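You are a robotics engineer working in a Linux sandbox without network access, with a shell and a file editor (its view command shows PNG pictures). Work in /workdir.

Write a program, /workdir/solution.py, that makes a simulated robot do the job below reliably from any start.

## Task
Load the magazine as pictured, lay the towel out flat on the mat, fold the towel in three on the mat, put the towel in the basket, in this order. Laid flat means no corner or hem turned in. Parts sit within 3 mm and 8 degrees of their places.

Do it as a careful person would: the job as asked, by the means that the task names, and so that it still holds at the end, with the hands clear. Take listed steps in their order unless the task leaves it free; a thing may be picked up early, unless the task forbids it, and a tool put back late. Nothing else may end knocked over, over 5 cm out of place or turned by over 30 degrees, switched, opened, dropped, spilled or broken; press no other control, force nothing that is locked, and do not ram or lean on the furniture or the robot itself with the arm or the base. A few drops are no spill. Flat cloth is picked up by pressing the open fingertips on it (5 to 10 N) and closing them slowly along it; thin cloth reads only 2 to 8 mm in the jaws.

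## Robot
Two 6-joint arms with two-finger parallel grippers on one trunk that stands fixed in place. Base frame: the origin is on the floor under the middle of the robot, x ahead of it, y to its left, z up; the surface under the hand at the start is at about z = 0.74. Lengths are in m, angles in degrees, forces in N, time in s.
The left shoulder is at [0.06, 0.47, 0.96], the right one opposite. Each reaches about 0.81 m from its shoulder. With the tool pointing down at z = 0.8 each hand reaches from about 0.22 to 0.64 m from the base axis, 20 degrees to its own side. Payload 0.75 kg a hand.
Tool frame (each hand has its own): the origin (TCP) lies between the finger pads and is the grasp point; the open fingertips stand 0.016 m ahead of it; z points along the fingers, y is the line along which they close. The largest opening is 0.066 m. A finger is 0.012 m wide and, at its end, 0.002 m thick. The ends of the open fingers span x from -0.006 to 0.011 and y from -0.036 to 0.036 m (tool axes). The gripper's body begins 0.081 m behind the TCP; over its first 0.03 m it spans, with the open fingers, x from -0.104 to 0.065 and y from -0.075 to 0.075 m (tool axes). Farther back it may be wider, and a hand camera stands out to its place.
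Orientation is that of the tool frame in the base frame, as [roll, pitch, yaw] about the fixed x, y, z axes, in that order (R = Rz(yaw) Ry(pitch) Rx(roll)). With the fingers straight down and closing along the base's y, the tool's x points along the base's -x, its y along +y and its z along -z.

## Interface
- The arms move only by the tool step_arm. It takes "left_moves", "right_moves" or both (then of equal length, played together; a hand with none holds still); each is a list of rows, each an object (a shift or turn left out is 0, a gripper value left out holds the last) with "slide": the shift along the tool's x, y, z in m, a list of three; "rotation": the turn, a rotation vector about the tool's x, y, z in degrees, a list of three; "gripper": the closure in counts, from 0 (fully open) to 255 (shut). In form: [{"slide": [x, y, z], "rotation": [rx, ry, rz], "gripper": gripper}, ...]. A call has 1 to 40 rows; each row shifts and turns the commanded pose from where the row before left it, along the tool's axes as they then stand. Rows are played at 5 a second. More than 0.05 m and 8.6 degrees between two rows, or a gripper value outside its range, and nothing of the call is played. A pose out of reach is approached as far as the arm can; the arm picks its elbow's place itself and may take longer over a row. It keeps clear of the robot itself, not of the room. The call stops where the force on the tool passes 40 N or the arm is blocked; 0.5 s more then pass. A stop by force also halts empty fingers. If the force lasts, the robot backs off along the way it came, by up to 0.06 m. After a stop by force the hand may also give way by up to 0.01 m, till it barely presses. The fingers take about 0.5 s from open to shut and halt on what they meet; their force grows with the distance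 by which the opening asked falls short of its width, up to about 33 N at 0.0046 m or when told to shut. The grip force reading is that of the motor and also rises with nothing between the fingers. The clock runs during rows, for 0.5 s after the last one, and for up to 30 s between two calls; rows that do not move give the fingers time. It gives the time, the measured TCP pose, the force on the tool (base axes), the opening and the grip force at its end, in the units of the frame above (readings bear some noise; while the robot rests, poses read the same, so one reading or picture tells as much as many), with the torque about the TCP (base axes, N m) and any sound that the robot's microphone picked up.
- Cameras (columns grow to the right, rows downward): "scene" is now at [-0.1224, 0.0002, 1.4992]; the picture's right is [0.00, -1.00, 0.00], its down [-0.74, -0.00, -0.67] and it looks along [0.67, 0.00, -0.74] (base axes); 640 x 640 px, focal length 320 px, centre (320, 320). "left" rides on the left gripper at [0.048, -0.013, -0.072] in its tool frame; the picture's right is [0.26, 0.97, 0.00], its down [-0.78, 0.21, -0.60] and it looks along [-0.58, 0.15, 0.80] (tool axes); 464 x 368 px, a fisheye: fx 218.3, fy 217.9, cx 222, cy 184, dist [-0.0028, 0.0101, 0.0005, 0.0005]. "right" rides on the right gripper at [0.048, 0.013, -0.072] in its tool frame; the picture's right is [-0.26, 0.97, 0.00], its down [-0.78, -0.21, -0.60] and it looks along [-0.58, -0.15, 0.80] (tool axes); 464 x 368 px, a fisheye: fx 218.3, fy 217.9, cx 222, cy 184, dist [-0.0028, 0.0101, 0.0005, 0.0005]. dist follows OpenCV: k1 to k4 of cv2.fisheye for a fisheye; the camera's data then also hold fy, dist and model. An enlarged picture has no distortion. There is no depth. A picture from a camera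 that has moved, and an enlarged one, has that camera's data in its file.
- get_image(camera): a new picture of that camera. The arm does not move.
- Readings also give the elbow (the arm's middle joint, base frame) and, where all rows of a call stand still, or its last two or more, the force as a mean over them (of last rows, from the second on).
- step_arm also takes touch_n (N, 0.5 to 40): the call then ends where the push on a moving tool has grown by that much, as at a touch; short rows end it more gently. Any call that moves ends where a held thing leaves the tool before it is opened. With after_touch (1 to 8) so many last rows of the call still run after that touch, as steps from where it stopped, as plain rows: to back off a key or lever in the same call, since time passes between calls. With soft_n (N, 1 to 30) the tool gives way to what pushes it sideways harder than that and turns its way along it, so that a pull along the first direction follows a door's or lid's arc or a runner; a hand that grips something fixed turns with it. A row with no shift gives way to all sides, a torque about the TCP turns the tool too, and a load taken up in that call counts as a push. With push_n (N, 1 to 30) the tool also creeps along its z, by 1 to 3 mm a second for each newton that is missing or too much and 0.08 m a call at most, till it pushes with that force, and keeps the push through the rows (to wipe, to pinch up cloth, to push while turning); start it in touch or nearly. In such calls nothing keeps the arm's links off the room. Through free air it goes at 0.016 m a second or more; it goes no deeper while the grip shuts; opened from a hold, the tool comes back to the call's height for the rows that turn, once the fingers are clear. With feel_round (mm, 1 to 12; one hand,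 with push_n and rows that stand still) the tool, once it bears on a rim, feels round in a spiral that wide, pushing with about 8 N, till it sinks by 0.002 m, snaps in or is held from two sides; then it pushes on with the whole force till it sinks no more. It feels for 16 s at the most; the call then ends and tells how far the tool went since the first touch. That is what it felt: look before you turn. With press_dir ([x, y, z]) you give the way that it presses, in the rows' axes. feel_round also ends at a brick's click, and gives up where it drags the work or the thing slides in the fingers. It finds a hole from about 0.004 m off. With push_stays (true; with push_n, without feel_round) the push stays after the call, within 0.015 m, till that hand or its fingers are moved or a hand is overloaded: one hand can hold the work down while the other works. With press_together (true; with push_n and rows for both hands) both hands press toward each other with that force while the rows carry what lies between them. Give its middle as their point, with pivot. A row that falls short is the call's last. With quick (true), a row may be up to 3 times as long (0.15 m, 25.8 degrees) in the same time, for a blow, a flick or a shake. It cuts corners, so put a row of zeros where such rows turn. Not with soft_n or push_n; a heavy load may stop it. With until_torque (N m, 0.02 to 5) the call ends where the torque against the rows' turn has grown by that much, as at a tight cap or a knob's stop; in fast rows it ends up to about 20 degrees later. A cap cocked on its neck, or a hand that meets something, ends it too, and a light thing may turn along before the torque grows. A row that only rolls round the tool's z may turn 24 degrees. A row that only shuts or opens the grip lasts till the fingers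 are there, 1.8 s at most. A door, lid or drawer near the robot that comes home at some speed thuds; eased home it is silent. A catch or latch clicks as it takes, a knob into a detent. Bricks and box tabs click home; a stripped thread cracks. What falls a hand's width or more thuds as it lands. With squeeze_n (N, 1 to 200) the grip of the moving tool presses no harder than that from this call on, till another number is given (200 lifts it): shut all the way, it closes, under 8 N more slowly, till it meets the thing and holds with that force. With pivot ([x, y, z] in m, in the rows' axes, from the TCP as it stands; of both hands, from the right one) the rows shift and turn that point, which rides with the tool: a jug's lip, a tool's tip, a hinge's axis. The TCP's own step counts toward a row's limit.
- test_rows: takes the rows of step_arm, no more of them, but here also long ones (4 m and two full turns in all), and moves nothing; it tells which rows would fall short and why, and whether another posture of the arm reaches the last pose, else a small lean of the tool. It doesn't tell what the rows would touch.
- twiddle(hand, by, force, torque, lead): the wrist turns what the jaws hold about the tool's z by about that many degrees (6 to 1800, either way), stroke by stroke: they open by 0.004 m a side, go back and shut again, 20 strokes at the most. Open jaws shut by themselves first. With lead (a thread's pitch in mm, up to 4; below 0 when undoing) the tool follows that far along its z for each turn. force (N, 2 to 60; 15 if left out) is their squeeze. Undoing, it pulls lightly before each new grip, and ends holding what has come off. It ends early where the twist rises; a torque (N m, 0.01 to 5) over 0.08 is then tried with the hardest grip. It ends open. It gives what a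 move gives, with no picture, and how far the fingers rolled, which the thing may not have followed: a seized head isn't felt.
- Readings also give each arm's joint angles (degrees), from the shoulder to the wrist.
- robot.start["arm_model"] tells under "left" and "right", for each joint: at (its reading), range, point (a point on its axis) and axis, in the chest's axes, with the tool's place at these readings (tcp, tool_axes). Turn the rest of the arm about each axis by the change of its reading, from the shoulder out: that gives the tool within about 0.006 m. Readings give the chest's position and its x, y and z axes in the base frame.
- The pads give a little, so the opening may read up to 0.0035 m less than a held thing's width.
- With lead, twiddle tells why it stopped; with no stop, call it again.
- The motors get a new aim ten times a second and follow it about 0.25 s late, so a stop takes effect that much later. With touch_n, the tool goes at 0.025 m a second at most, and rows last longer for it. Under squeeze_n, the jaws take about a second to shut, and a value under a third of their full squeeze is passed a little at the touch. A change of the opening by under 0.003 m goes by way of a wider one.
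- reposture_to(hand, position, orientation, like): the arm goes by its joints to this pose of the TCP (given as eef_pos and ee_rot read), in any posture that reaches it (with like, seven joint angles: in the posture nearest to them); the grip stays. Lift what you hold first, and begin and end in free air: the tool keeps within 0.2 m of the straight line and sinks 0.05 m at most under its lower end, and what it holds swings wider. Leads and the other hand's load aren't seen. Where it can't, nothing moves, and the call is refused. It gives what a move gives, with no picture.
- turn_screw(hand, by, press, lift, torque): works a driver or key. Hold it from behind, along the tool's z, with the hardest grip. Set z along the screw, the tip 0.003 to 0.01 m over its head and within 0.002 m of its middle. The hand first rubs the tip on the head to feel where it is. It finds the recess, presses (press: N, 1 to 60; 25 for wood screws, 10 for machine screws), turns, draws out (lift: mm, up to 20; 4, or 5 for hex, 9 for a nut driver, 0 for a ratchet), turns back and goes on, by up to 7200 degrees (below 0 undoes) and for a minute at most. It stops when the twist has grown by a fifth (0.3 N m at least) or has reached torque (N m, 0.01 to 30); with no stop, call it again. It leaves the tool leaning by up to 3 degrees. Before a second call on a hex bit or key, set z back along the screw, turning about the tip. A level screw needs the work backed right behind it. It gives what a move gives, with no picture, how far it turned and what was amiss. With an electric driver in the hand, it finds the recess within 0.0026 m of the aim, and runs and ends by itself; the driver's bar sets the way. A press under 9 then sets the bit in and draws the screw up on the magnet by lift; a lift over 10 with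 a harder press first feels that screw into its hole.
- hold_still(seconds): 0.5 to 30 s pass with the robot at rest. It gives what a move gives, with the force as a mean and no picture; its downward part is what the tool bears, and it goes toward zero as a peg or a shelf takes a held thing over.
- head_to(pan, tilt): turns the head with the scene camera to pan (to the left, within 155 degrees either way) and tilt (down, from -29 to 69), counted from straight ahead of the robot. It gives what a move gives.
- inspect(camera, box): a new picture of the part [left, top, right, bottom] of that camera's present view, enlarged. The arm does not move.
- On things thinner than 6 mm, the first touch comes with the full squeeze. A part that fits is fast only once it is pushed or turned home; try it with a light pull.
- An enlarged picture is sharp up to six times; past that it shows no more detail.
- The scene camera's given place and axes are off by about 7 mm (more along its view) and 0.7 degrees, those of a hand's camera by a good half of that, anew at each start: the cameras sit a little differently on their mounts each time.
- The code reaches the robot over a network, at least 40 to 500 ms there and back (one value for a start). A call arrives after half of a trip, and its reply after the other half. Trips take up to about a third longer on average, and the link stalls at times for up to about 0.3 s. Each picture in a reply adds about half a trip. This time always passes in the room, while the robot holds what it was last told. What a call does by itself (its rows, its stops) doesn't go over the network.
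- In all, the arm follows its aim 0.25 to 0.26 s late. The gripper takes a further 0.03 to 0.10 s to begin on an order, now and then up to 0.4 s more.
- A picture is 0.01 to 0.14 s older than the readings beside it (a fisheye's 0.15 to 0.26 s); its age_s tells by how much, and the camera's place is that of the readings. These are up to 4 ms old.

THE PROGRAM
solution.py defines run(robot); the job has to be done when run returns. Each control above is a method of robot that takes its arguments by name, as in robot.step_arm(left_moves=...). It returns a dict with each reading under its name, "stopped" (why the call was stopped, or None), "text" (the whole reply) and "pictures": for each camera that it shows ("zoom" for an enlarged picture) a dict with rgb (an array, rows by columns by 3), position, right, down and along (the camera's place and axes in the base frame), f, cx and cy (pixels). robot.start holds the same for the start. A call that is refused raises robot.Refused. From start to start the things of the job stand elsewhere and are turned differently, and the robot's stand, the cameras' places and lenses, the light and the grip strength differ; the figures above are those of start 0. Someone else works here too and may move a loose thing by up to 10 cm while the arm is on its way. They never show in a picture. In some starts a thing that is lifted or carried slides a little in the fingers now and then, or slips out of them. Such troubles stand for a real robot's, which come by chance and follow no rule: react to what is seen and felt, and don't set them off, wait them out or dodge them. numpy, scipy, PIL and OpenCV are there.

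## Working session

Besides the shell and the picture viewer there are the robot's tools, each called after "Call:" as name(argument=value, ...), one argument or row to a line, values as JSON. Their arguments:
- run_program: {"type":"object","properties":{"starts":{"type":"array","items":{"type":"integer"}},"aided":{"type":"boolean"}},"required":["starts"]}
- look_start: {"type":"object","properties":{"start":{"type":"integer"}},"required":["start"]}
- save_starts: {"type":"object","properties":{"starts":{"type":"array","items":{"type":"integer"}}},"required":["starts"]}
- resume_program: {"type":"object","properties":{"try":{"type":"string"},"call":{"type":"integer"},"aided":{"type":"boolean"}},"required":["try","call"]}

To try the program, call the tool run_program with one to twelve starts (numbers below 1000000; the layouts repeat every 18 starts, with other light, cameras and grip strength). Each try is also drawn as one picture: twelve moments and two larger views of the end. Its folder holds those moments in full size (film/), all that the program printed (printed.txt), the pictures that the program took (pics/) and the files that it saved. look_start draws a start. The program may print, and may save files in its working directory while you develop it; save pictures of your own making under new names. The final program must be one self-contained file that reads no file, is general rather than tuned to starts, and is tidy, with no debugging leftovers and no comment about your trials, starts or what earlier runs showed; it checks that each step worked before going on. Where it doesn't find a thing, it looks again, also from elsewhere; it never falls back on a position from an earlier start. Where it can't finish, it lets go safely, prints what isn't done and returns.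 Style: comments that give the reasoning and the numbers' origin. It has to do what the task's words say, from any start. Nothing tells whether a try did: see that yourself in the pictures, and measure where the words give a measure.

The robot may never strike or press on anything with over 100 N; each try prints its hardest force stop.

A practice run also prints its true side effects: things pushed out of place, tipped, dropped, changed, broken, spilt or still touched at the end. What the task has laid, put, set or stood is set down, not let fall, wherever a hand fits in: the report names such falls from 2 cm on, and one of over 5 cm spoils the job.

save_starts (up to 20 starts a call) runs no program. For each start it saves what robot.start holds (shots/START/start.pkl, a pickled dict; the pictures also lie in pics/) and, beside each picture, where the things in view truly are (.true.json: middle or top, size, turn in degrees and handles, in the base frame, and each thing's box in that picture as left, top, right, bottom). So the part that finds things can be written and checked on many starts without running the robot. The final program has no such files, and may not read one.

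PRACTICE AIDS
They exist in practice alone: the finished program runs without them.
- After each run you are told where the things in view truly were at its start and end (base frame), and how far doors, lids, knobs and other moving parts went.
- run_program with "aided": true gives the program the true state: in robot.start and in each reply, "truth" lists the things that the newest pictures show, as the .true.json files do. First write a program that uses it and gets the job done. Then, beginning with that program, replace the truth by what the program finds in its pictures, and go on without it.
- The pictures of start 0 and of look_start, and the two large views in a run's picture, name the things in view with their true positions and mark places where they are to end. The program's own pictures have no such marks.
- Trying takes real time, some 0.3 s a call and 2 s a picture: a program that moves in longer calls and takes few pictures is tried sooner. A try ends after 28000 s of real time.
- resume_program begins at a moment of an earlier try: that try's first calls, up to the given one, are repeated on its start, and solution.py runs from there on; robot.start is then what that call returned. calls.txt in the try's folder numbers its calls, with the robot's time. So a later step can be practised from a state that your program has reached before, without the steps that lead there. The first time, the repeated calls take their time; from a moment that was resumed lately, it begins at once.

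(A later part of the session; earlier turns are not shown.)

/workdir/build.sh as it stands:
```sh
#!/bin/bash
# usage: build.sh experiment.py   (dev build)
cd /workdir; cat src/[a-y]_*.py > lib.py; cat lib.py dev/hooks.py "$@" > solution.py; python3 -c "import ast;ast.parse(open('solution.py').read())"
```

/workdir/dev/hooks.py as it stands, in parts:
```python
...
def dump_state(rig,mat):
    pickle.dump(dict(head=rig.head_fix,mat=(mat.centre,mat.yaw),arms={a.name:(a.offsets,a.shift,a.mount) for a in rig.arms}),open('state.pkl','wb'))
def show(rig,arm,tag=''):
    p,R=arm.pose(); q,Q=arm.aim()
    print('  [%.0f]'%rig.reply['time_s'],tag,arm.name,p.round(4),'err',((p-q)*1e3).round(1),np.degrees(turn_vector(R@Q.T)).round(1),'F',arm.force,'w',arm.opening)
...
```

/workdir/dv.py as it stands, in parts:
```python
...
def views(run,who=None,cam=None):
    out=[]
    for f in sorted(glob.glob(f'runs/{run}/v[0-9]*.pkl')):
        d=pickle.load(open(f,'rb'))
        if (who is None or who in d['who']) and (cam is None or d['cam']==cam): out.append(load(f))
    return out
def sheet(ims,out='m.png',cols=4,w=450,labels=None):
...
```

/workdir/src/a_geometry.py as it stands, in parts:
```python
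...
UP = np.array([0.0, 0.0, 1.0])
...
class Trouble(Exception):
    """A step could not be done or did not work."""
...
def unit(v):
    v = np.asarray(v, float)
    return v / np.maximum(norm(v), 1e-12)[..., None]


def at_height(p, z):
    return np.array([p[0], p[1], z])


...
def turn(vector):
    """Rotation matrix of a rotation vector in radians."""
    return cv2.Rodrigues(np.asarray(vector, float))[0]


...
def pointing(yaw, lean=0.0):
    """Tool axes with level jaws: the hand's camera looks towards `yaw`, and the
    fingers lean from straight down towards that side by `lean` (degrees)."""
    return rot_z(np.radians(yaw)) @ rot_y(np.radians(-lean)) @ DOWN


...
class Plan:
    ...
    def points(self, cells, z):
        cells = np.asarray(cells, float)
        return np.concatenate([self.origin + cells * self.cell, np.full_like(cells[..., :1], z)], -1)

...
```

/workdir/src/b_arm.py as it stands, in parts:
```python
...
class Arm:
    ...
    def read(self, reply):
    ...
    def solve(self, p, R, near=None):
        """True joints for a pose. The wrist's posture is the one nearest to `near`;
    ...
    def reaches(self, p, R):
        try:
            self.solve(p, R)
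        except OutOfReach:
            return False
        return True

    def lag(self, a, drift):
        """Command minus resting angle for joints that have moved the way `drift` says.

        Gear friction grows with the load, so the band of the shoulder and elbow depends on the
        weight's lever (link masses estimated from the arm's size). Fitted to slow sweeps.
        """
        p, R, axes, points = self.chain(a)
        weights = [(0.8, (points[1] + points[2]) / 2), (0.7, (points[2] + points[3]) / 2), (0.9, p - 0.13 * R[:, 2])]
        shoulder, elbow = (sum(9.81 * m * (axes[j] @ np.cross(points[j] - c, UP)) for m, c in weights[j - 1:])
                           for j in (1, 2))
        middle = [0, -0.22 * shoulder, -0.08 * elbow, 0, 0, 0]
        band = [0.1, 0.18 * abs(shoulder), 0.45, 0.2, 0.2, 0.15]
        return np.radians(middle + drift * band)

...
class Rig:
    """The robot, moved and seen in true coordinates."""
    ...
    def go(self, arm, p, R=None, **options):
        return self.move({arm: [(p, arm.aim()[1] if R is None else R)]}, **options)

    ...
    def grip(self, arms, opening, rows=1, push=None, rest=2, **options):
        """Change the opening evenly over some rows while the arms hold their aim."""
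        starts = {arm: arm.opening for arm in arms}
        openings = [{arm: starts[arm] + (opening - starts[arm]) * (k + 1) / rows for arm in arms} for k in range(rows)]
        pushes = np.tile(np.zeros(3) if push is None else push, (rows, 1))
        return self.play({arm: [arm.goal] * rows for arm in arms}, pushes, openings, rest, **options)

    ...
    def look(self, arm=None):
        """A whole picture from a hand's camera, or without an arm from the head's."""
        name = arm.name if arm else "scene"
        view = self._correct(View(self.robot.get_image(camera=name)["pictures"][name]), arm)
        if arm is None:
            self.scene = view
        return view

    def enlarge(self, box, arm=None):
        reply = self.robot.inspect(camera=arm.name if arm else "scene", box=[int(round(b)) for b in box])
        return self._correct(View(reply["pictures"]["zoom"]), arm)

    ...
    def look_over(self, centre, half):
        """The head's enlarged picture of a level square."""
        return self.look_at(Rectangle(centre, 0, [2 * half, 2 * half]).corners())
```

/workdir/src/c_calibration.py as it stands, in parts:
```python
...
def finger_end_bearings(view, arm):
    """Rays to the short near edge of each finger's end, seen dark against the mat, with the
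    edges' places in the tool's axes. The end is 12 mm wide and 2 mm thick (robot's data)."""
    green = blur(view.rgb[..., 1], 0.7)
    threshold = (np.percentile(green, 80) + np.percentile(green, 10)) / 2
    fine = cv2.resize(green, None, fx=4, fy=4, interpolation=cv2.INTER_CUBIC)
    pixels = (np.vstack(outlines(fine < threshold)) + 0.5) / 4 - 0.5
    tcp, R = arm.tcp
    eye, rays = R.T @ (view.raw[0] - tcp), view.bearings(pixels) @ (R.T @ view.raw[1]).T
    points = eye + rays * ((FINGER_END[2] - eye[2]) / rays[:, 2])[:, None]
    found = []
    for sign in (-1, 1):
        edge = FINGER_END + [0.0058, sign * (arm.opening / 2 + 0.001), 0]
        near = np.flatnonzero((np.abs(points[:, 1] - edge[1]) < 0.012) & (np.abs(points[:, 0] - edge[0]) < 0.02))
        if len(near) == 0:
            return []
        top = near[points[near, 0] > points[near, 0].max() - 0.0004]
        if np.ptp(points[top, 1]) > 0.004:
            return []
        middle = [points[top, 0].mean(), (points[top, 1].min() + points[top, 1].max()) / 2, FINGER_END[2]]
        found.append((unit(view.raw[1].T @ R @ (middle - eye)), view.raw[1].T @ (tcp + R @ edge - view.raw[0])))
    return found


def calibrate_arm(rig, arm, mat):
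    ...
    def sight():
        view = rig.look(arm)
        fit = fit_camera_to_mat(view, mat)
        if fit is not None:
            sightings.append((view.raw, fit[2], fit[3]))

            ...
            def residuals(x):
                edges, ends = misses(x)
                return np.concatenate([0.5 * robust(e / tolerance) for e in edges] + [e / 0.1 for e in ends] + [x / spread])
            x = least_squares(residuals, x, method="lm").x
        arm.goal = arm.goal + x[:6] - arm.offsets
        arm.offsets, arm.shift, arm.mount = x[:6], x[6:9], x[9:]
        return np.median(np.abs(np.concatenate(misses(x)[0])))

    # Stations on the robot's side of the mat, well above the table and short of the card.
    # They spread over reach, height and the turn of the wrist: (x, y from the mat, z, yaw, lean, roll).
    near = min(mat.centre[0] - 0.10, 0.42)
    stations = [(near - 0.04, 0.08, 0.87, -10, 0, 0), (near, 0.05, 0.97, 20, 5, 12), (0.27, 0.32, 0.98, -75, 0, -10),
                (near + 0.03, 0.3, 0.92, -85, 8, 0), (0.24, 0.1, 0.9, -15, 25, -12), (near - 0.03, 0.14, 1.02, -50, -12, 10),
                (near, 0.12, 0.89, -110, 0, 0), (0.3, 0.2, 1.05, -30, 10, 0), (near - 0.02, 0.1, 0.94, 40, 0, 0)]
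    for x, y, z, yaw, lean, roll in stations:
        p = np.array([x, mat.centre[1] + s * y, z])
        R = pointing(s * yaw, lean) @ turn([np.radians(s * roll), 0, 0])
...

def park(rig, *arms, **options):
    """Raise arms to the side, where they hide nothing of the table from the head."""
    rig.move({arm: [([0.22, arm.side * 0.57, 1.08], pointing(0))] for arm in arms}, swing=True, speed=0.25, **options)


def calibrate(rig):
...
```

View /workdir/m.png

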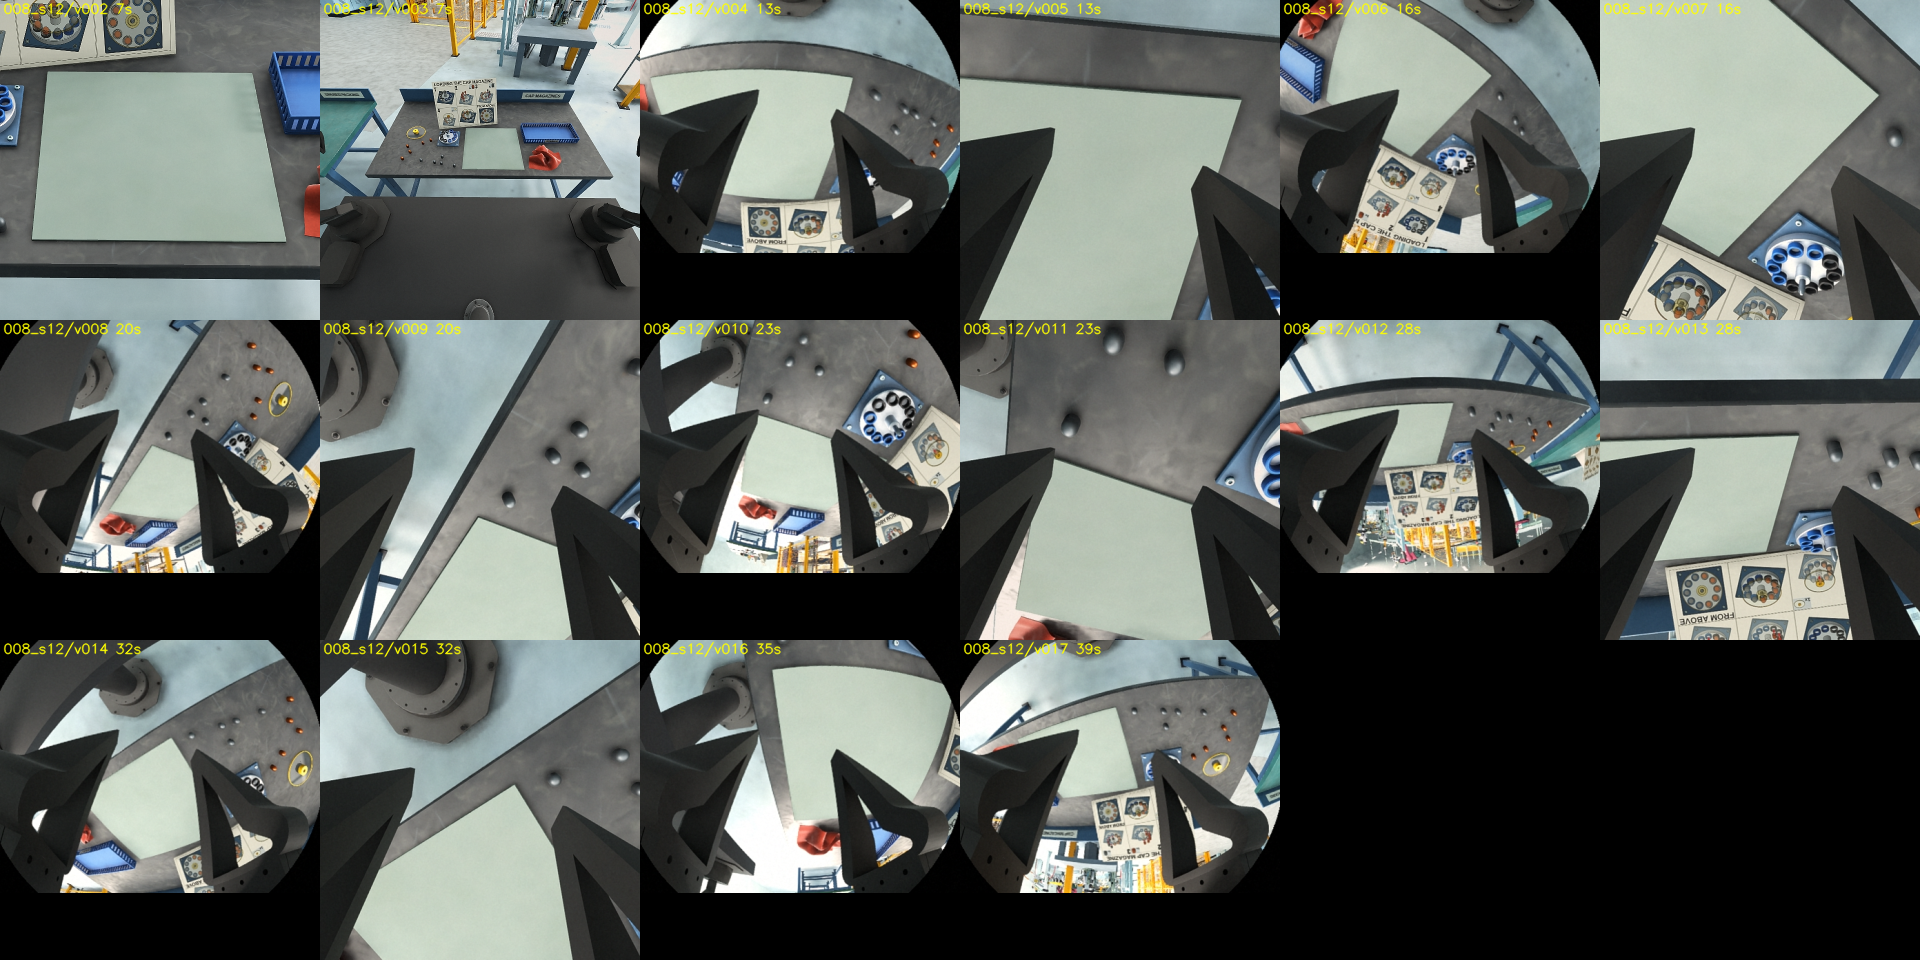

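```bash
cd /workdir && python3 - <<'E'
s=open('src/c_calibration.py').read()
a=s.index("    # Stations on the robot's side of the mat"); b=s.index("def park(")
s=s[:a]+'''    # Stations over the robot's half of the mat, clear of the card behind it. They spread over
    # reach, height and the turn of the wrist: x and y from the mat's middle, z, yaw, lean, roll.
    stations = [(-0.14, 0.08, 0.87, -10, 0, 0), (-0.08, 0.06, 0.80, -30, 0, 0), (-0.10, 0.05, 0.97, 20, 5, 12),
                (-0.08, 0.24, 0.98, -75, -5, -10), (-0.03, 0.22, 0.90, -85, 0, 0), (-0.19, 0.12, 0.90, -15, 15, -12),
                (-0.12, 0.14, 1.02, -50, -12, 10), (-0.08, 0.12, 0.89, -110, 0, 0), (-0.14, 0.2, 1.05, -30, 5, 0),
                (-0.12, 0.1, 0.94, 40, 0, 0)]
    for x, y, z, yaw, lean, roll in stations:
        p = at_height(mat.centre + [x, s * y, 0], z)
        R = arm.leaned_out(p, pointing(s * yaw, lean) @ turn([np.radians(s * roll), 0, 0]))
        if R is None:
            continue
        rig.go(arm, p, R, swing=True, speed=0.25, opening=0.05, rest=2)
        if z > 0.85:
            sight()
        else:
            # Low over the mat, both finger ends stand out against it.
            for opening in (0.06, 0.025):
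                rig.grip([arm], opening, rest=3)
                fingers += finger_end_bearings(rig.enlarge([110, 60, 334, 284], arm), arm)
        if len(sightings) >= 7:
            break
    if len(sightings) < 4 or len(fingers) < 2 or solve() > 0.6:
        raise Trouble("the %s arm could not be calibrated" % arm.name)


'''+s[b:]
s=s.replace("(np.abs(points[:, 1] - edge[1]) < 0.012) & (np.abs(points[:, 0] - edge[0]) < 0.02)","(np.abs(points[:, 1] - edge[1]) < 0.011) & (np.abs(points[:, 0] - edge[0]) < 0.016)")
open('src/c_calibration.py','w').write(s)
s=open('src/b_arm.py').read()
s=s.replace('''    def lag(self, a, drift):''','''    def leaned_out(self, p, R, most=50):
        """R with the fingers leaned away from the shoulder just enough to reach p, or None.
        1 cm of reach is kept in hand for corrections."""
        outward = unit(at_height(p - self.shoulder, 0))
        for lean in range(0, most + 1, 2):
            leaned = turn(np.radians(lean) * np.cross(outward, UP)) @ R
            if self.reaches(p + 0.01 * outward, leaned):
                return leaned
        return None

    def lag(self, a, drift):''')
open('src/b_arm.py','w').write(s)
E
cat > dev/e7.py <<'E'
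def main(robot):
    rig=Rig(robot); mat=calibrate(rig); dump_state(rig,mat)
    print('mat',mat.centre,mat.yaw,rig.head_fix[0])
    for a in rig.arms: print(np.degrees(a.offsets).round(2),(a.shift*1e3).round(1),(a.mount[:3]*1e3).round(1),np.degrees(a.mount[3:]).round(2))
    L,Rr=rig.arms
    mag=mat.centre+[0.065,0.27,0.02]
    rig.look_over(mat.centre+[-0.02,0.42,0],0.27); rig.look_over(mag,0.09)
    for yaw,d,z in ((-90,(0,0.04),0.84),(-135,(0.0,0.0),0.83),(-90,(-0.05,0.0),0.81),(-45,(-0.07,0.06),0.82)):
        p=at_height(mag[:2]+d,z)
        if not L.reaches(p,pointing(yaw)): continue
        rig.go(L,p+[0,0,0.06],pointing(yaw),swing=True); rig.go(L,p,rest=1,speed=0.08); show(rig,L)
        rig.look(L); rig.enlarge([100,20,344,264],L)
        rig.go(L,p+[0,0,0.06])
    park(rig,L)
    rig.look(); tm=np.array([x for x in robot.start['truth'] if x['name']=='mat'][0]['top'])
    t=[x for x in robot.start['truth'] if x['name']=='towel']
    c=np.array(t[0]['centre'])+mat.centre-tm
    rig.look_over(c,0.16)
    for yaw,d in ((0,(0,0)),(60,(0,0)),(120,(0,0))):
        rig.go(Rr,at_height(c,0.86),pointing(yaw),swing=True,opening=0.066,rest=1); rig.look(Rr); rig.enlarge([100,0,344,244],Rr)
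    park(rig,Rr)
E
./build.sh dev/e7.py
```

```text
(no output)
```

Call:
run_program(
  starts=[0,5,12,2,4,8],
  aided=true,
)

```text
start 0: the program ran to its end; ended at 156 s after 82 calls; force stops 0; side effects: none; picture: runs/009_start0/film.png
truly, at the start (base frame, m): plain weld tip middle [0.448, 0.213, 0.751], turned 18.0 degrees; plain weld tip middle [0.493, 0.367, 0.751], turned -99.0 degrees; plain weld tip middle [0.407, 0.33, 0.751], turned 72.0 degrees; plain weld tip middle [0.455, 0.5, 0.751], turned 86.0 degrees; plain weld tip middle [0.417, 0.292, 0.751], turned 19.0 degrees; coated weld tip middle [0.507, 0.185, 0.751], turned -117.0 degrees; coated weld tip middle [0.344, 0.35, 0.751], turned -109.0 degrees; coated weld tip middle [0.396, 0.485, 0.751], turned -16.0 degrees; coated weld tip middle [0.432, 0.372, 0.751], turned 55.0 degrees; coated weld tip middle [0.478, 0.319, 0.751], turned 169.0 degrees; magazine cover middle [0.62, 0.415, 0.75], turned 9.0 degrees; towel middle [0.464, -0.33, 0.759], its own corners [[0.489, -0.303, 0.741], [0.511, -0.411, 0.741], [0.496, -0.441, 0.748], [0.361, -0.245, 0.741]], 35% lying open; mat top [0.52, -0.025, 0.744], turned -90.0 degrees; basket top [0.672, -0.422, 0.744], turned -93.0 degrees
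truly, at the end (base frame, m): plain weld tip middle [0.448, 0.213, 0.751], turned 18.0 degrees; plain weld tip middle [0.493, 0.367, 0.751], turned -99.0 degrees; plain weld tip middle [0.407, 0.33, 0.751], turned 72.0 degrees; plain weld tip middle [0.455, 0.5, 0.751], turned 86.0 degrees; plain weld tip middle [0.417, 0.292, 0.751], turned 19.0 degrees; coated weld tip middle [0.507, 0.185, 0.751], turned -117.0 degrees; coated weld tip middle [0.344, 0.35, 0.751], turned -109.0 degrees; coated weld tip middle [0.396, 0.485, 0.751], turned -16.0 degrees; coated weld tip middle [0.432, 0.372, 0.751], turned 55.0 degrees; coated weld tip middle [0.478, 0.319, 0.751], turned 169.0 degrees; magazine cover middle [0.62, 0.415, 0.75], turned 9.0 degrees; towel middle [0.464, -0.33, 0.759], its own corners [[0.489, -0.303, 0.741], [0.511, -0.411, 0.741], [0.496, -0.441, 0.748], [0.361, -0.245, 0.741]], 35% lying open; mat top [0.52, -0.025, 0.744], turned -90.0 degrees; basket top [0.672, -0.422, 0.744], turned -93.0 degrees
mat [ 0.5195 -0.0219  0.744 ] 0.027771906927227974 [-0.0085  0.0014  0.0062]
[-1.05  0.16  0.18  3.79  0.15 -1.16] [-1.6  1.1  2.3] [-0.3 -1.3 -6.5] [-0.04 -0.01  0.23]
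[-0.55 -0.17  0.33  2.03 -2.78 -2.13] [-9.4  0.5  2.3] [-2.  -3.8 -7.2] [ 0.37 -0.29  0.34]
  [107]  left [0.5831 0.2868 0.8399] err [-1.4 -1.3 -0.1] [-0.1  0.2 -0.3] F [ 2.1 -1.2  5.2] w 0.0499
  [114]  left [0.5831 0.2475 0.8298] err [-1.4 -0.7 -0.2] [-0.1  0.2 -0.4] F [ 3.8 -2.   4.9] w 0.0499
  [121]  left [0.5324 0.2483 0.8092] err [-2.1  0.2 -0.8] [ 0.   0.3 -0.1] F [ 2.9 -1.   4.3] w 0.0499
  [128]  left [0.5138 0.309  0.8194] err [-0.7  0.8 -0.6] [-0.1  0.2  0.1] F [ 2.1 -1.6  4.8] w 0.0499
wall 111

start 5: the program ran to its end; ended at 130 s after 82 calls; force stops 0; side effects: none; picture: runs/009_start5/film.png
truly, at the start (base frame, m): plain weld tip middle [0.389, 0.132, 0.751], turned -145.0 degrees; plain weld tip middle [0.304, 0.164, 0.751], turned 139.0 degrees; plain weld tip middle [0.282, 0.103, 0.751], turned 98.0 degrees; plain weld tip middle [0.272, 0.254, 0.751], turned -67.0 degrees; plain weld tip middle [0.345, 0.191, 0.751], turned 173.0 degrees; coated weld tip middle [0.348, 0.143, 0.751], turned -19.0 degrees; coated weld tip middle [0.336, 0.352, 0.751], turned 48.0 degrees; coated weld tip middle [0.281, 0.217, 0.751], turned 81.0 degrees; coated weld tip middle [0.283, 0.3, 0.751], turned -116.0 degrees; coated weld tip middle [0.33, 0.309, 0.751], turned 51.0 degrees; magazine cover middle [0.489, 0.378, 0.75], turned -173.0 degrees; towel middle [0.385, -0.507, 0.76], its own corners [[0.385, -0.482, 0.741], [0.403, -0.596, 0.741], [0.406, -0.61, 0.743], [0.316, -0.433, 0.745]], 29% lying open; mat top [0.42, -0.125, 0.744], turned -90.0 degrees; basket top [0.564, -0.529, 0.744], turned -85.0 degrees
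truly, at the end (base frame, m): plain weld tip middle [0.389, 0.132, 0.751], turned -145.0 degrees; plain weld tip middle [0.304, 0.164, 0.751], turned 139.0 degrees; plain weld tip middle [0.282, 0.103, 0.751], turned 98.0 degrees; plain weld tip middle [0.272, 0.254, 0.751], turned -67.0 degrees; plain weld tip middle [0.345, 0.191, 0.751], turned 173.0 degrees; coated weld tip middle [0.348, 0.143, 0.751], turned -19.0 degrees; coated weld tip middle [0.336, 0.352, 0.751], turned 48.0 degrees; coated weld tip middle [0.281, 0.217, 0.751], turned 81.0 degrees; coated weld tip middle [0.283, 0.3, 0.751], turned -116.0 degrees; coated weld tip middle [0.33, 0.309, 0.751], turned 51.0 degrees; magazine cover middle [0.489, 0.378, 0.75], turned -173.0 degrees; towel middle [0.385, -0.507, 0.76], its own corners [[0.385, -0.482, 0.741], [0.403, -0.596, 0.741], [0.406, -0.61, 0.743], [0.316, -0.433, 0.745]], 29% lying open; mat top [0.42, -0.125, 0.744], turned -90.0 degrees; basket top [0.564, -0.529, 0.744], turned -85.0 degrees
mat [ 0.4103 -0.1252  0.744 ] -0.14078521728515625 [-0.0033  0.0031 -0.0076]
[-0.86 -0.26  0.14  1.53  1.21 -0.46] [-4.5  1.3 -1.6] [-1.3 -2.1  4.1] [-0.17 -0.3   0.22]
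[-0.1  -0.43  0.74 -0.02 -0.98  0.14] [-11.9   1.2   1.9] [ 1.5  2.5 -4.7] [-0.23  0.15 -0.  ]
  [91]  left [0.4747 0.1859 0.8393] err [-0.6  1.1 -0.7] [-0.1  0.3  0. ] F [ 2.6 -1.5  4.4] w 0.0499
  [96]  left [0.4742 0.1462 0.8283] err [-1.1  1.4 -1.7] [-0.1  0.1 -0.4] F [ 1.9 -2.   4.6] w 0.0499
  [102]  left [0.4246 0.1461 0.8087] err [-0.7  1.3 -1.3] [-0.1  0.1  0. ] F [ 2.3 -1.   4.5] w 0.0499
  [108]  left [0.4039 0.2051 0.8195] err [-1.3  0.3 -0.5] [0.1 0.3 0.3] F [ 1.8 -2.3  4.4] w 0.0499
wall 103

start 12: the program ran to its end; ended at 115 s after 72 calls; force stops 0; side effects: none; picture: runs/009_start12/film.png
truly, at the start (base frame, m): plain weld tip middle [0.592, 0.374, 0.751], turned -171.0 degrees; plain weld tip middle [0.618, 0.328, 0.751], turned 44.0 degrees; plain weld tip middle [0.461, 0.468, 0.751], turned 170.0 degrees; plain weld tip middle [0.562, 0.465, 0.751], turned 171.0 degrees; plain weld tip middle [0.515, 0.436, 0.751], turned 6.0 degrees; coated weld tip middle [0.436, 0.27, 0.751], turned 121.0 degrees; coated weld tip middle [0.478, 0.231, 0.751], turned -17.0 degrees; coated weld tip middle [0.412, 0.15, 0.751], turned -105.0 degrees; coated weld tip middle [0.428, 0.228, 0.751], turned -52.0 degrees; coated weld tip middle [0.45, 0.352, 0.751], turned -47.0 degrees; magazine cover middle [0.699, 0.447, 0.75], turned -59.0 degrees; towel middle [0.484, -0.377, 0.758], its own corners [[0.477, -0.354, 0.741], [0.525, -0.459, 0.741], [0.521, -0.489, 0.747], [0.403, -0.283, 0.741]], 32% lying open; mat top [0.57, -0.075, 0.744], turned -90.0 degrees; basket top [0.686, -0.462, 0.744], turned -89.0 degrees
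truly, at the end (base frame, m): plain weld tip middle [0.592, 0.374, 0.751], turned -171.0 degrees; plain weld tip middle [0.618, 0.328, 0.751], turned 44.0 degrees; plain weld tip middle [0.461, 0.468, 0.751], turned 170.0 degrees; plain weld tip middle [0.562, 0.465, 0.751], turned 171.0 degrees; plain weld tip middle [0.515, 0.436, 0.751], turned 6.0 degrees; coated weld tip middle [0.436, 0.27, 0.751], turned 121.0 degrees; coated weld tip middle [0.478, 0.231, 0.751], turned -17.0 degrees; coated weld tip middle [0.412, 0.15, 0.751], turned -105.0 degrees; coated weld tip middle [0.428, 0.228, 0.751], turned -52.0 degrees; coated weld tip middle [0.45, 0.352, 0.751], turned -47.0 degrees; magazine cover middle [0.699, 0.447, 0.75], turned -59.0 degrees; towel middle [0.484, -0.377, 0.758], its own corners [[0.477, -0.354, 0.741], [0.525, -0.459, 0.741], [0.521, -0.489, 0.747], [0.403, -0.283, 0.741]], 32% lying open; mat top [0.57, -0.075, 0.744], turned -90.0 degrees; basket top [0.686, -0.462, 0.744], turned -89.0 degrees
mat [ 0.5685 -0.077   0.744 ] -0.32796478271484375 [-0.0023  0.004  -0.003 ]
[-0.38  0.1   0.1  -0.79  2.23  0.73] [9.2 5.1 2.2] [-3.3 -2.8  5.6] [-0.27  0.29 -0.36]
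[-0.23 -0.5   0.99  0.07 -0.07 -1.18] [-0.5 -0.1  2.3] [-1.4 -0.4  0.3] [ 0.23 -0.08 -0.46]
  [88]  left [0.5838 0.1943 0.8079] err [ 0.3  1.3 -2.1] [ 0.3  0.  -0.2] F [ 4.5 -2.2  4. ] w 0.05
  [94]  left [0.5628 0.2546 0.8187] err [-0.7  1.6 -1.3] [0.3 0.1 0. ] F [ 2.2 -2.3  4. ] w 0.05
wall 94

start 2: the program crashed; ended at 79 s after 49 calls; force stops 0; side effects: none; picture: runs/009_start2/film.png
truly, at the start (base frame, m): plain weld tip middle [0.353, 0.07, 0.751], turned 127.0 degrees; plain weld tip middle [0.391, 0.183, 0.751], turned -98.0 degrees; plain weld tip middle [0.344, 0.342, 0.751], turned -110.0 degrees; plain weld tip middle [0.34, 0.113, 0.751], turned 18.0 degrees; plain weld tip middle [0.462, 0.268, 0.751], turned 86.0 degrees; coated weld tip middle [0.299, 0.155, 0.751], turned 98.0 degrees; coated weld tip middle [0.442, 0.042, 0.751], turned -164.0 degrees; coated weld tip middle [0.31, 0.06, 0.751], turned -6.0 degrees; coated weld tip middle [0.344, 0.159, 0.751], turned 90.0 degrees; coated weld tip middle [0.615, 0.192, 0.751], turned 85.0 degrees; magazine cover middle [0.57, 0.309, 0.75], turned 13.0 degrees; towel middle [0.374, -0.55, 0.758], its own corners [[0.44, -0.538, 0.741], [0.385, -0.653, 0.742], [0.353, -0.672, 0.768], [0.353, -0.489, 0.741]], 34% lying open; mat top [0.47, -0.175, 0.744], turned -90.0 degrees; basket top [0.651, -0.55, 0.744], turned -95.0 degrees
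truly, at the end (base frame, m): plain weld tip middle [0.353, 0.07, 0.751], turned 127.0 degrees; plain weld tip middle [0.391, 0.183, 0.751], turned -98.0 degrees; plain weld tip middle [0.344, 0.342, 0.751], turned -110.0 degrees; plain weld tip middle [0.34, 0.113, 0.751], turned 18.0 degrees; plain weld tip middle [0.462, 0.268, 0.751], turned 86.0 degrees; coated weld tip middle [0.299, 0.155, 0.751], turned 98.0 degrees; coated weld tip middle [0.442, 0.042, 0.751], turned -164.0 degrees; coated weld tip middle [0.31, 0.06, 0.751], turned -6.0 degrees; coated weld tip middle [0.344, 0.159, 0.751], turned 90.0 degrees; coated weld tip middle [0.615, 0.192, 0.751], turned 85.0 degrees; magazine cover middle [0.57, 0.309, 0.75], turned 13.0 degrees; towel middle [0.374, -0.55, 0.758], its own corners [[0.44, -0.538, 0.741], [0.385, -0.653, 0.742], [0.353, -0.672, 0.768], [0.353, -0.489, 0.741]], 34% lying open; mat top [0.47, -0.175, 0.744], turned -90.0 degrees; basket top [0.651, -0.55, 0.744], turned -95.0 degrees
mat [ 0.4771 -0.1893  0.744 ] 0.06014750525355339 [ 0.0079 -0.0102 -0.0035]
[-0.25  0.35 -0.58  1.02  1.35  1.32] [  8.2 -11.4   0.3] [-0.9  1.4 11.5] [ 0.08 -0.49 -0.19]
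[-0.06 -0.1   0.29  0.64  2.33 -3.82] [ 15.7 -15.5   2.5] [-0.3 -2.3  8.5] [ 0.18 -0.23  0.26]
wall 60
Traceback (most recent call last):
  File "solution.py", line 756, in run
    try: main(robot)
         ~~~~^^^^^^^
  File "solution.py", line 769, in main
    rig.go(L,p+[0,0,0.06],pointing(yaw),swing=True); rig.go(L,p,rest=1,speed=0.08); show(rig,L)
    ~~~~~~^^^^^^^^^^^^^^^^^^^^^^^^^^^^^^^^^^^^^^^^^
  File "solution.py", line 429, in go
    return self.move({arm: [(p, arm.aim()[1] if R is None else R)]}, **options)
           ~~~~~~~~~^^^^^^^^^^^^^^^^^^^^^^^^^^^^^^^^^^^^^^^^^^^^^^^^^^^^^^^^^^^
  File "solution.py", line 416, in move
    sweep = np.abs(self.leg(arm, start, end, 1 if swing else 6, swing)[-1] - start).max()
                   ~~~~~~~~^^^^^^^^^^^^^^^^^^^^^^^^^^^^^^^^^^^^^^^^^^^
  File "solution.py", line 396, in leg
    return [start + share * (arm.solve(*end) - start) for share in shares]
                             ~~~~~~~~~^^^^^^
  File "solution.py", line 297, in solve
    raise OutOfReach("a joint of the %s arm is at its end" % self.name)
<run_path>.OutOfReach: a joint of the left arm is at its end

start 4: the program ran to its end; ended at 129 s after 82 calls; force stops 0; side effects: none; picture: runs/009_start4/film.png
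truly, at the start (base frame, m): plain weld tip middle [0.481, 0.337, 0.751], turned -141.0 degrees; plain weld tip middle [0.431, 0.247, 0.751], turned 91.0 degrees; plain weld tip middle [0.353, 0.518, 0.751], turned -9.0 degrees; plain weld tip middle [0.606, 0.483, 0.751], turned -155.0 degrees; plain weld tip middle [0.369, 0.361, 0.751], turned 0.0 degrees; coated weld tip middle [0.643, 0.438, 0.751], turned -155.0 degrees; coated weld tip middle [0.434, 0.323, 0.751], turned 5.0 degrees; coated weld tip middle [0.469, 0.423, 0.751], turned -52.0 degrees; coated weld tip middle [0.489, 0.287, 0.751], turned 59.0 degrees; coated weld tip middle [0.368, 0.27, 0.751], turned -109.0 degrees; magazine cover middle [0.56, 0.587, 0.75], turned 166.0 degrees; towel middle [0.432, -0.29, 0.757], its own corners [[0.434, -0.263, 0.741], [0.479, -0.368, 0.741], [0.487, -0.38, 0.785], [0.339, -0.237, 0.741]], 31% lying open; mat top [0.52, 0.025, 0.744], turned -90.0 degrees; basket top [0.755, -0.368, 0.744], turned -97.0 degrees
truly, at the end (base frame, m): plain weld tip middle [0.481, 0.337, 0.751], turned -141.0 degrees; plain weld tip middle [0.431, 0.247, 0.751], turned 91.0 degrees; plain weld tip middle [0.353, 0.518, 0.751], turned -9.0 degrees; plain weld tip middle [0.606, 0.483, 0.751], turned -155.0 degrees; plain weld tip middle [0.369, 0.361, 0.751], turned 0.0 degrees; coated weld tip middle [0.643, 0.438, 0.751], turned -155.0 degrees; coated weld tip middle [0.434, 0.323, 0.751], turned 5.0 degrees; coated weld tip middle [0.469, 0.423, 0.751], turned -52.0 degrees; coated weld tip middle [0.489, 0.287, 0.751], turned 59.0 degrees; coated weld tip middle [0.368, 0.27, 0.751], turned -109.0 degrees; magazine cover middle [0.56, 0.587, 0.75], turned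 166.0 degrees; towel middle [0.432, -0.29, 0.757], its own corners [[0.434, -0.263, 0.741], [0.479, -0.368, 0.741], [0.487, -0.38, 0.785], [0.339, -0.237, 0.741]], 31% lying open; mat top [0.52, 0.025, 0.744], turned -90.0 degrees; basket top [0.755, -0.368, 0.744], turned -97.0 degrees
mat [0.5171 0.027  0.744 ] -0.23741912841796875 [-0.0074  0.0054  0.0025]
[-1.64 -0.36  0.69  4.11  0.74  0.68] [3.1 2.7 0.3] [-2.7  6.5  7.6] [-0.1  -0.06 -0.18]
[-1.74 -0.15  0.25  4.92 -0.73 -1.35] [-6.8 -0.2  3.3] [ 2.6 -1.6  1.9] [-0.27  0.27  0.34]
  [91]  left [0.5819 0.3363 0.8391] err [-0.2 -0.7 -0.9] [-0.2  0.  -0.4] F [ 4.5 -0.5  5. ] w 0.0499
  [97]  left [0.5803 0.2962 0.8288] err [-1.9 -0.8 -1.2] [-0.1  0.2 -0.2] F [ 4.2 -0.2  5.5] w 0.0499
  [102]  left [0.5311 0.2959 0.8073] err [-1.  -1.  -2.7] [-0.2  0.2  0.2] F [ 3.6 -1.2  4.7] w 0.0499
  [108]  left [0.5102 0.3567 0.8182] err [-1.9 -0.3 -1.8] [-0.2  0.2 -0. ] F [ 3.  -1.5  4.3] w 0.0499
wall 103

start 8: the program ran to its end; ended at 153 s after 82 calls; force stops 0; side effects: none; picture: runs/009_start8/film.png
truly, at the start (base frame, m): plain weld tip middle [0.367, 0.072, 0.751], turned 4.0 degrees; plain weld tip middle [0.26, 0.442, 0.751], turned 58.0 degrees; plain weld tip middle [0.288, 0.188, 0.751], turned 12.0 degrees; plain weld tip middle [0.293, 0.254, 0.751], turned 110.0 degrees; plain weld tip middle [0.279, 0.098, 0.751], turned 110.0 degrees; coated weld tip middle [0.268, 0.358, 0.751], turned 131.0 degrees; coated weld tip middle [0.434, 0.419, 0.751], turned 133.0 degrees; coated weld tip middle [0.396, 0.156, 0.751], turned -138.0 degrees; coated weld tip middle [0.388, 0.112, 0.751], turned -144.0 degrees; coated weld tip middle [0.25, 0.145, 0.751], turned -117.0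 degrees; magazine cover middle [0.601, 0.309, 0.75], turned -152.0 degrees; towel middle [0.351, -0.501, 0.759], its own corners [[0.407, -0.472, 0.741], [0.331, -0.597, 0.741], [0.306, -0.621, 0.747], [0.32, -0.372, 0.743]], 35% lying open; mat top [0.42, -0.125, 0.744], turned -90.0 degrees; basket top [0.715, -0.447, 0.744], turned -82.0 degrees
truly, at the end (base frame, m): plain weld tip middle [0.367, 0.072, 0.751], turned 4.0 degrees; plain weld tip middle [0.26, 0.442, 0.751], turned 58.0 degrees; plain weld tip middle [0.288, 0.188, 0.751], turned 12.0 degrees; plain weld tip middle [0.293, 0.254, 0.751], turned 110.0 degrees; plain weld tip middle [0.279, 0.098, 0.751], turned 110.0 degrees; coated weld tip middle [0.268, 0.358, 0.751], turned 131.0 degrees; coated weld tip middle [0.434, 0.419, 0.751], turned 133.0 degrees; coated weld tip middle [0.348, 0.215, 0.751], turned -133.0 degrees; coated weld tip middle [0.388, 0.112, 0.751], turned -144.0 degrees; coated weld tip middle [0.25, 0.145, 0.751], turned -117.0 degrees; magazine cover middle [0.601, 0.309, 0.75], turned -152.0 degrees; towel middle [0.351, -0.501, 0.759], its own corners [[0.407, -0.472, 0.741], [0.331, -0.597, 0.741], [0.306, -0.621, 0.747], [0.32, -0.372, 0.743]], 35% lying open; mat top [0.42, -0.125, 0.744], turned -90.0 degrees; basket top [0.715, -0.447, 0.744], turned -82.0 degrees
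mat [ 0.4232 -0.1289  0.744 ] 0.025657866150140762 [ 0.0017 -0.0048 -0.0073]
[-0.02 -0.16 -0.04 -0.29 -1.84 -6.25] [-5.3 -2.8 -0.3] [-4.  -2.5  1.3] [ 0.27  0.43 -0.13]
[-0.76 -0.34  0.62  2.29  1.13 -1.95] [ 9.5 -6.1  2.5] [-3.1  1.6 -1.4] [ 0.47 -0.26 -0.17]
  [105]  left [0.4886 0.1818 0.838 ] err [ 0.4  0.7 -2. ] [ 0.3 -0.  -0.1] F [ 1.6 -1.   4.9] w 0.05
  [112]  left [0.4876 0.1421 0.8304] err [-0.6  1.   0.4] [ 0.4 -0.1 -0.1] F [ 2.6 -0.4  4.7] w 0.05
  [119]  left [0.436  0.1404 0.811 ] err [-2.2 -0.7  1. ] [ 0.1 -0.2 -0. ] F [ 1.8 -1.7  5. ] w 0.05
  [126]  left [0.4196 0.2013 0.8192] err [ 1.4  0.2 -0.8] [ 0.1 -0.2 -0. ] F [ 1.6 -1.8  5.6] w 0.05
wall 112
```

```bash
cd /workdir && cat > t6.py <<'E'
from dv import *
V=[v for v in views('009_start5') if 'calibrate' not in v.who and 'calibrate_arm' not in v.who]
for v in V: print(v.file[-8:],v.cam,v.who[-2:])
sheet(V[:10],cols=4,w=480)
E
python3 t6.py
```

```text
v022.pkl scene ['look_at', 'enlarge']
v023.pkl scene ['look_at', 'enlarge']
v024.pkl left ['main', 'look']
v025.pkl left ['main', 'enlarge']
v026.pkl left ['main', 'look']
v027.pkl left ['main', 'enlarge']
v028.pkl left ['main', 'look']
v029.pkl left ['main', 'enlarge']
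v030.pkl left ['main', 'look']
v031.pkl left ['main', 'enlarge']
v032.pkl scene ['main', 'look']
v033.pkl scene ['look_at', 'enlarge']
v034.pkl right ['main', 'look']
v035.pkl right ['main', 'enlarge']
v036.pkl right ['main', 'look']
v037.pkl right ['main', 'enlarge']
v038.pkl right ['main', 'look']
v039.pkl right ['main', 'enlarge']
```

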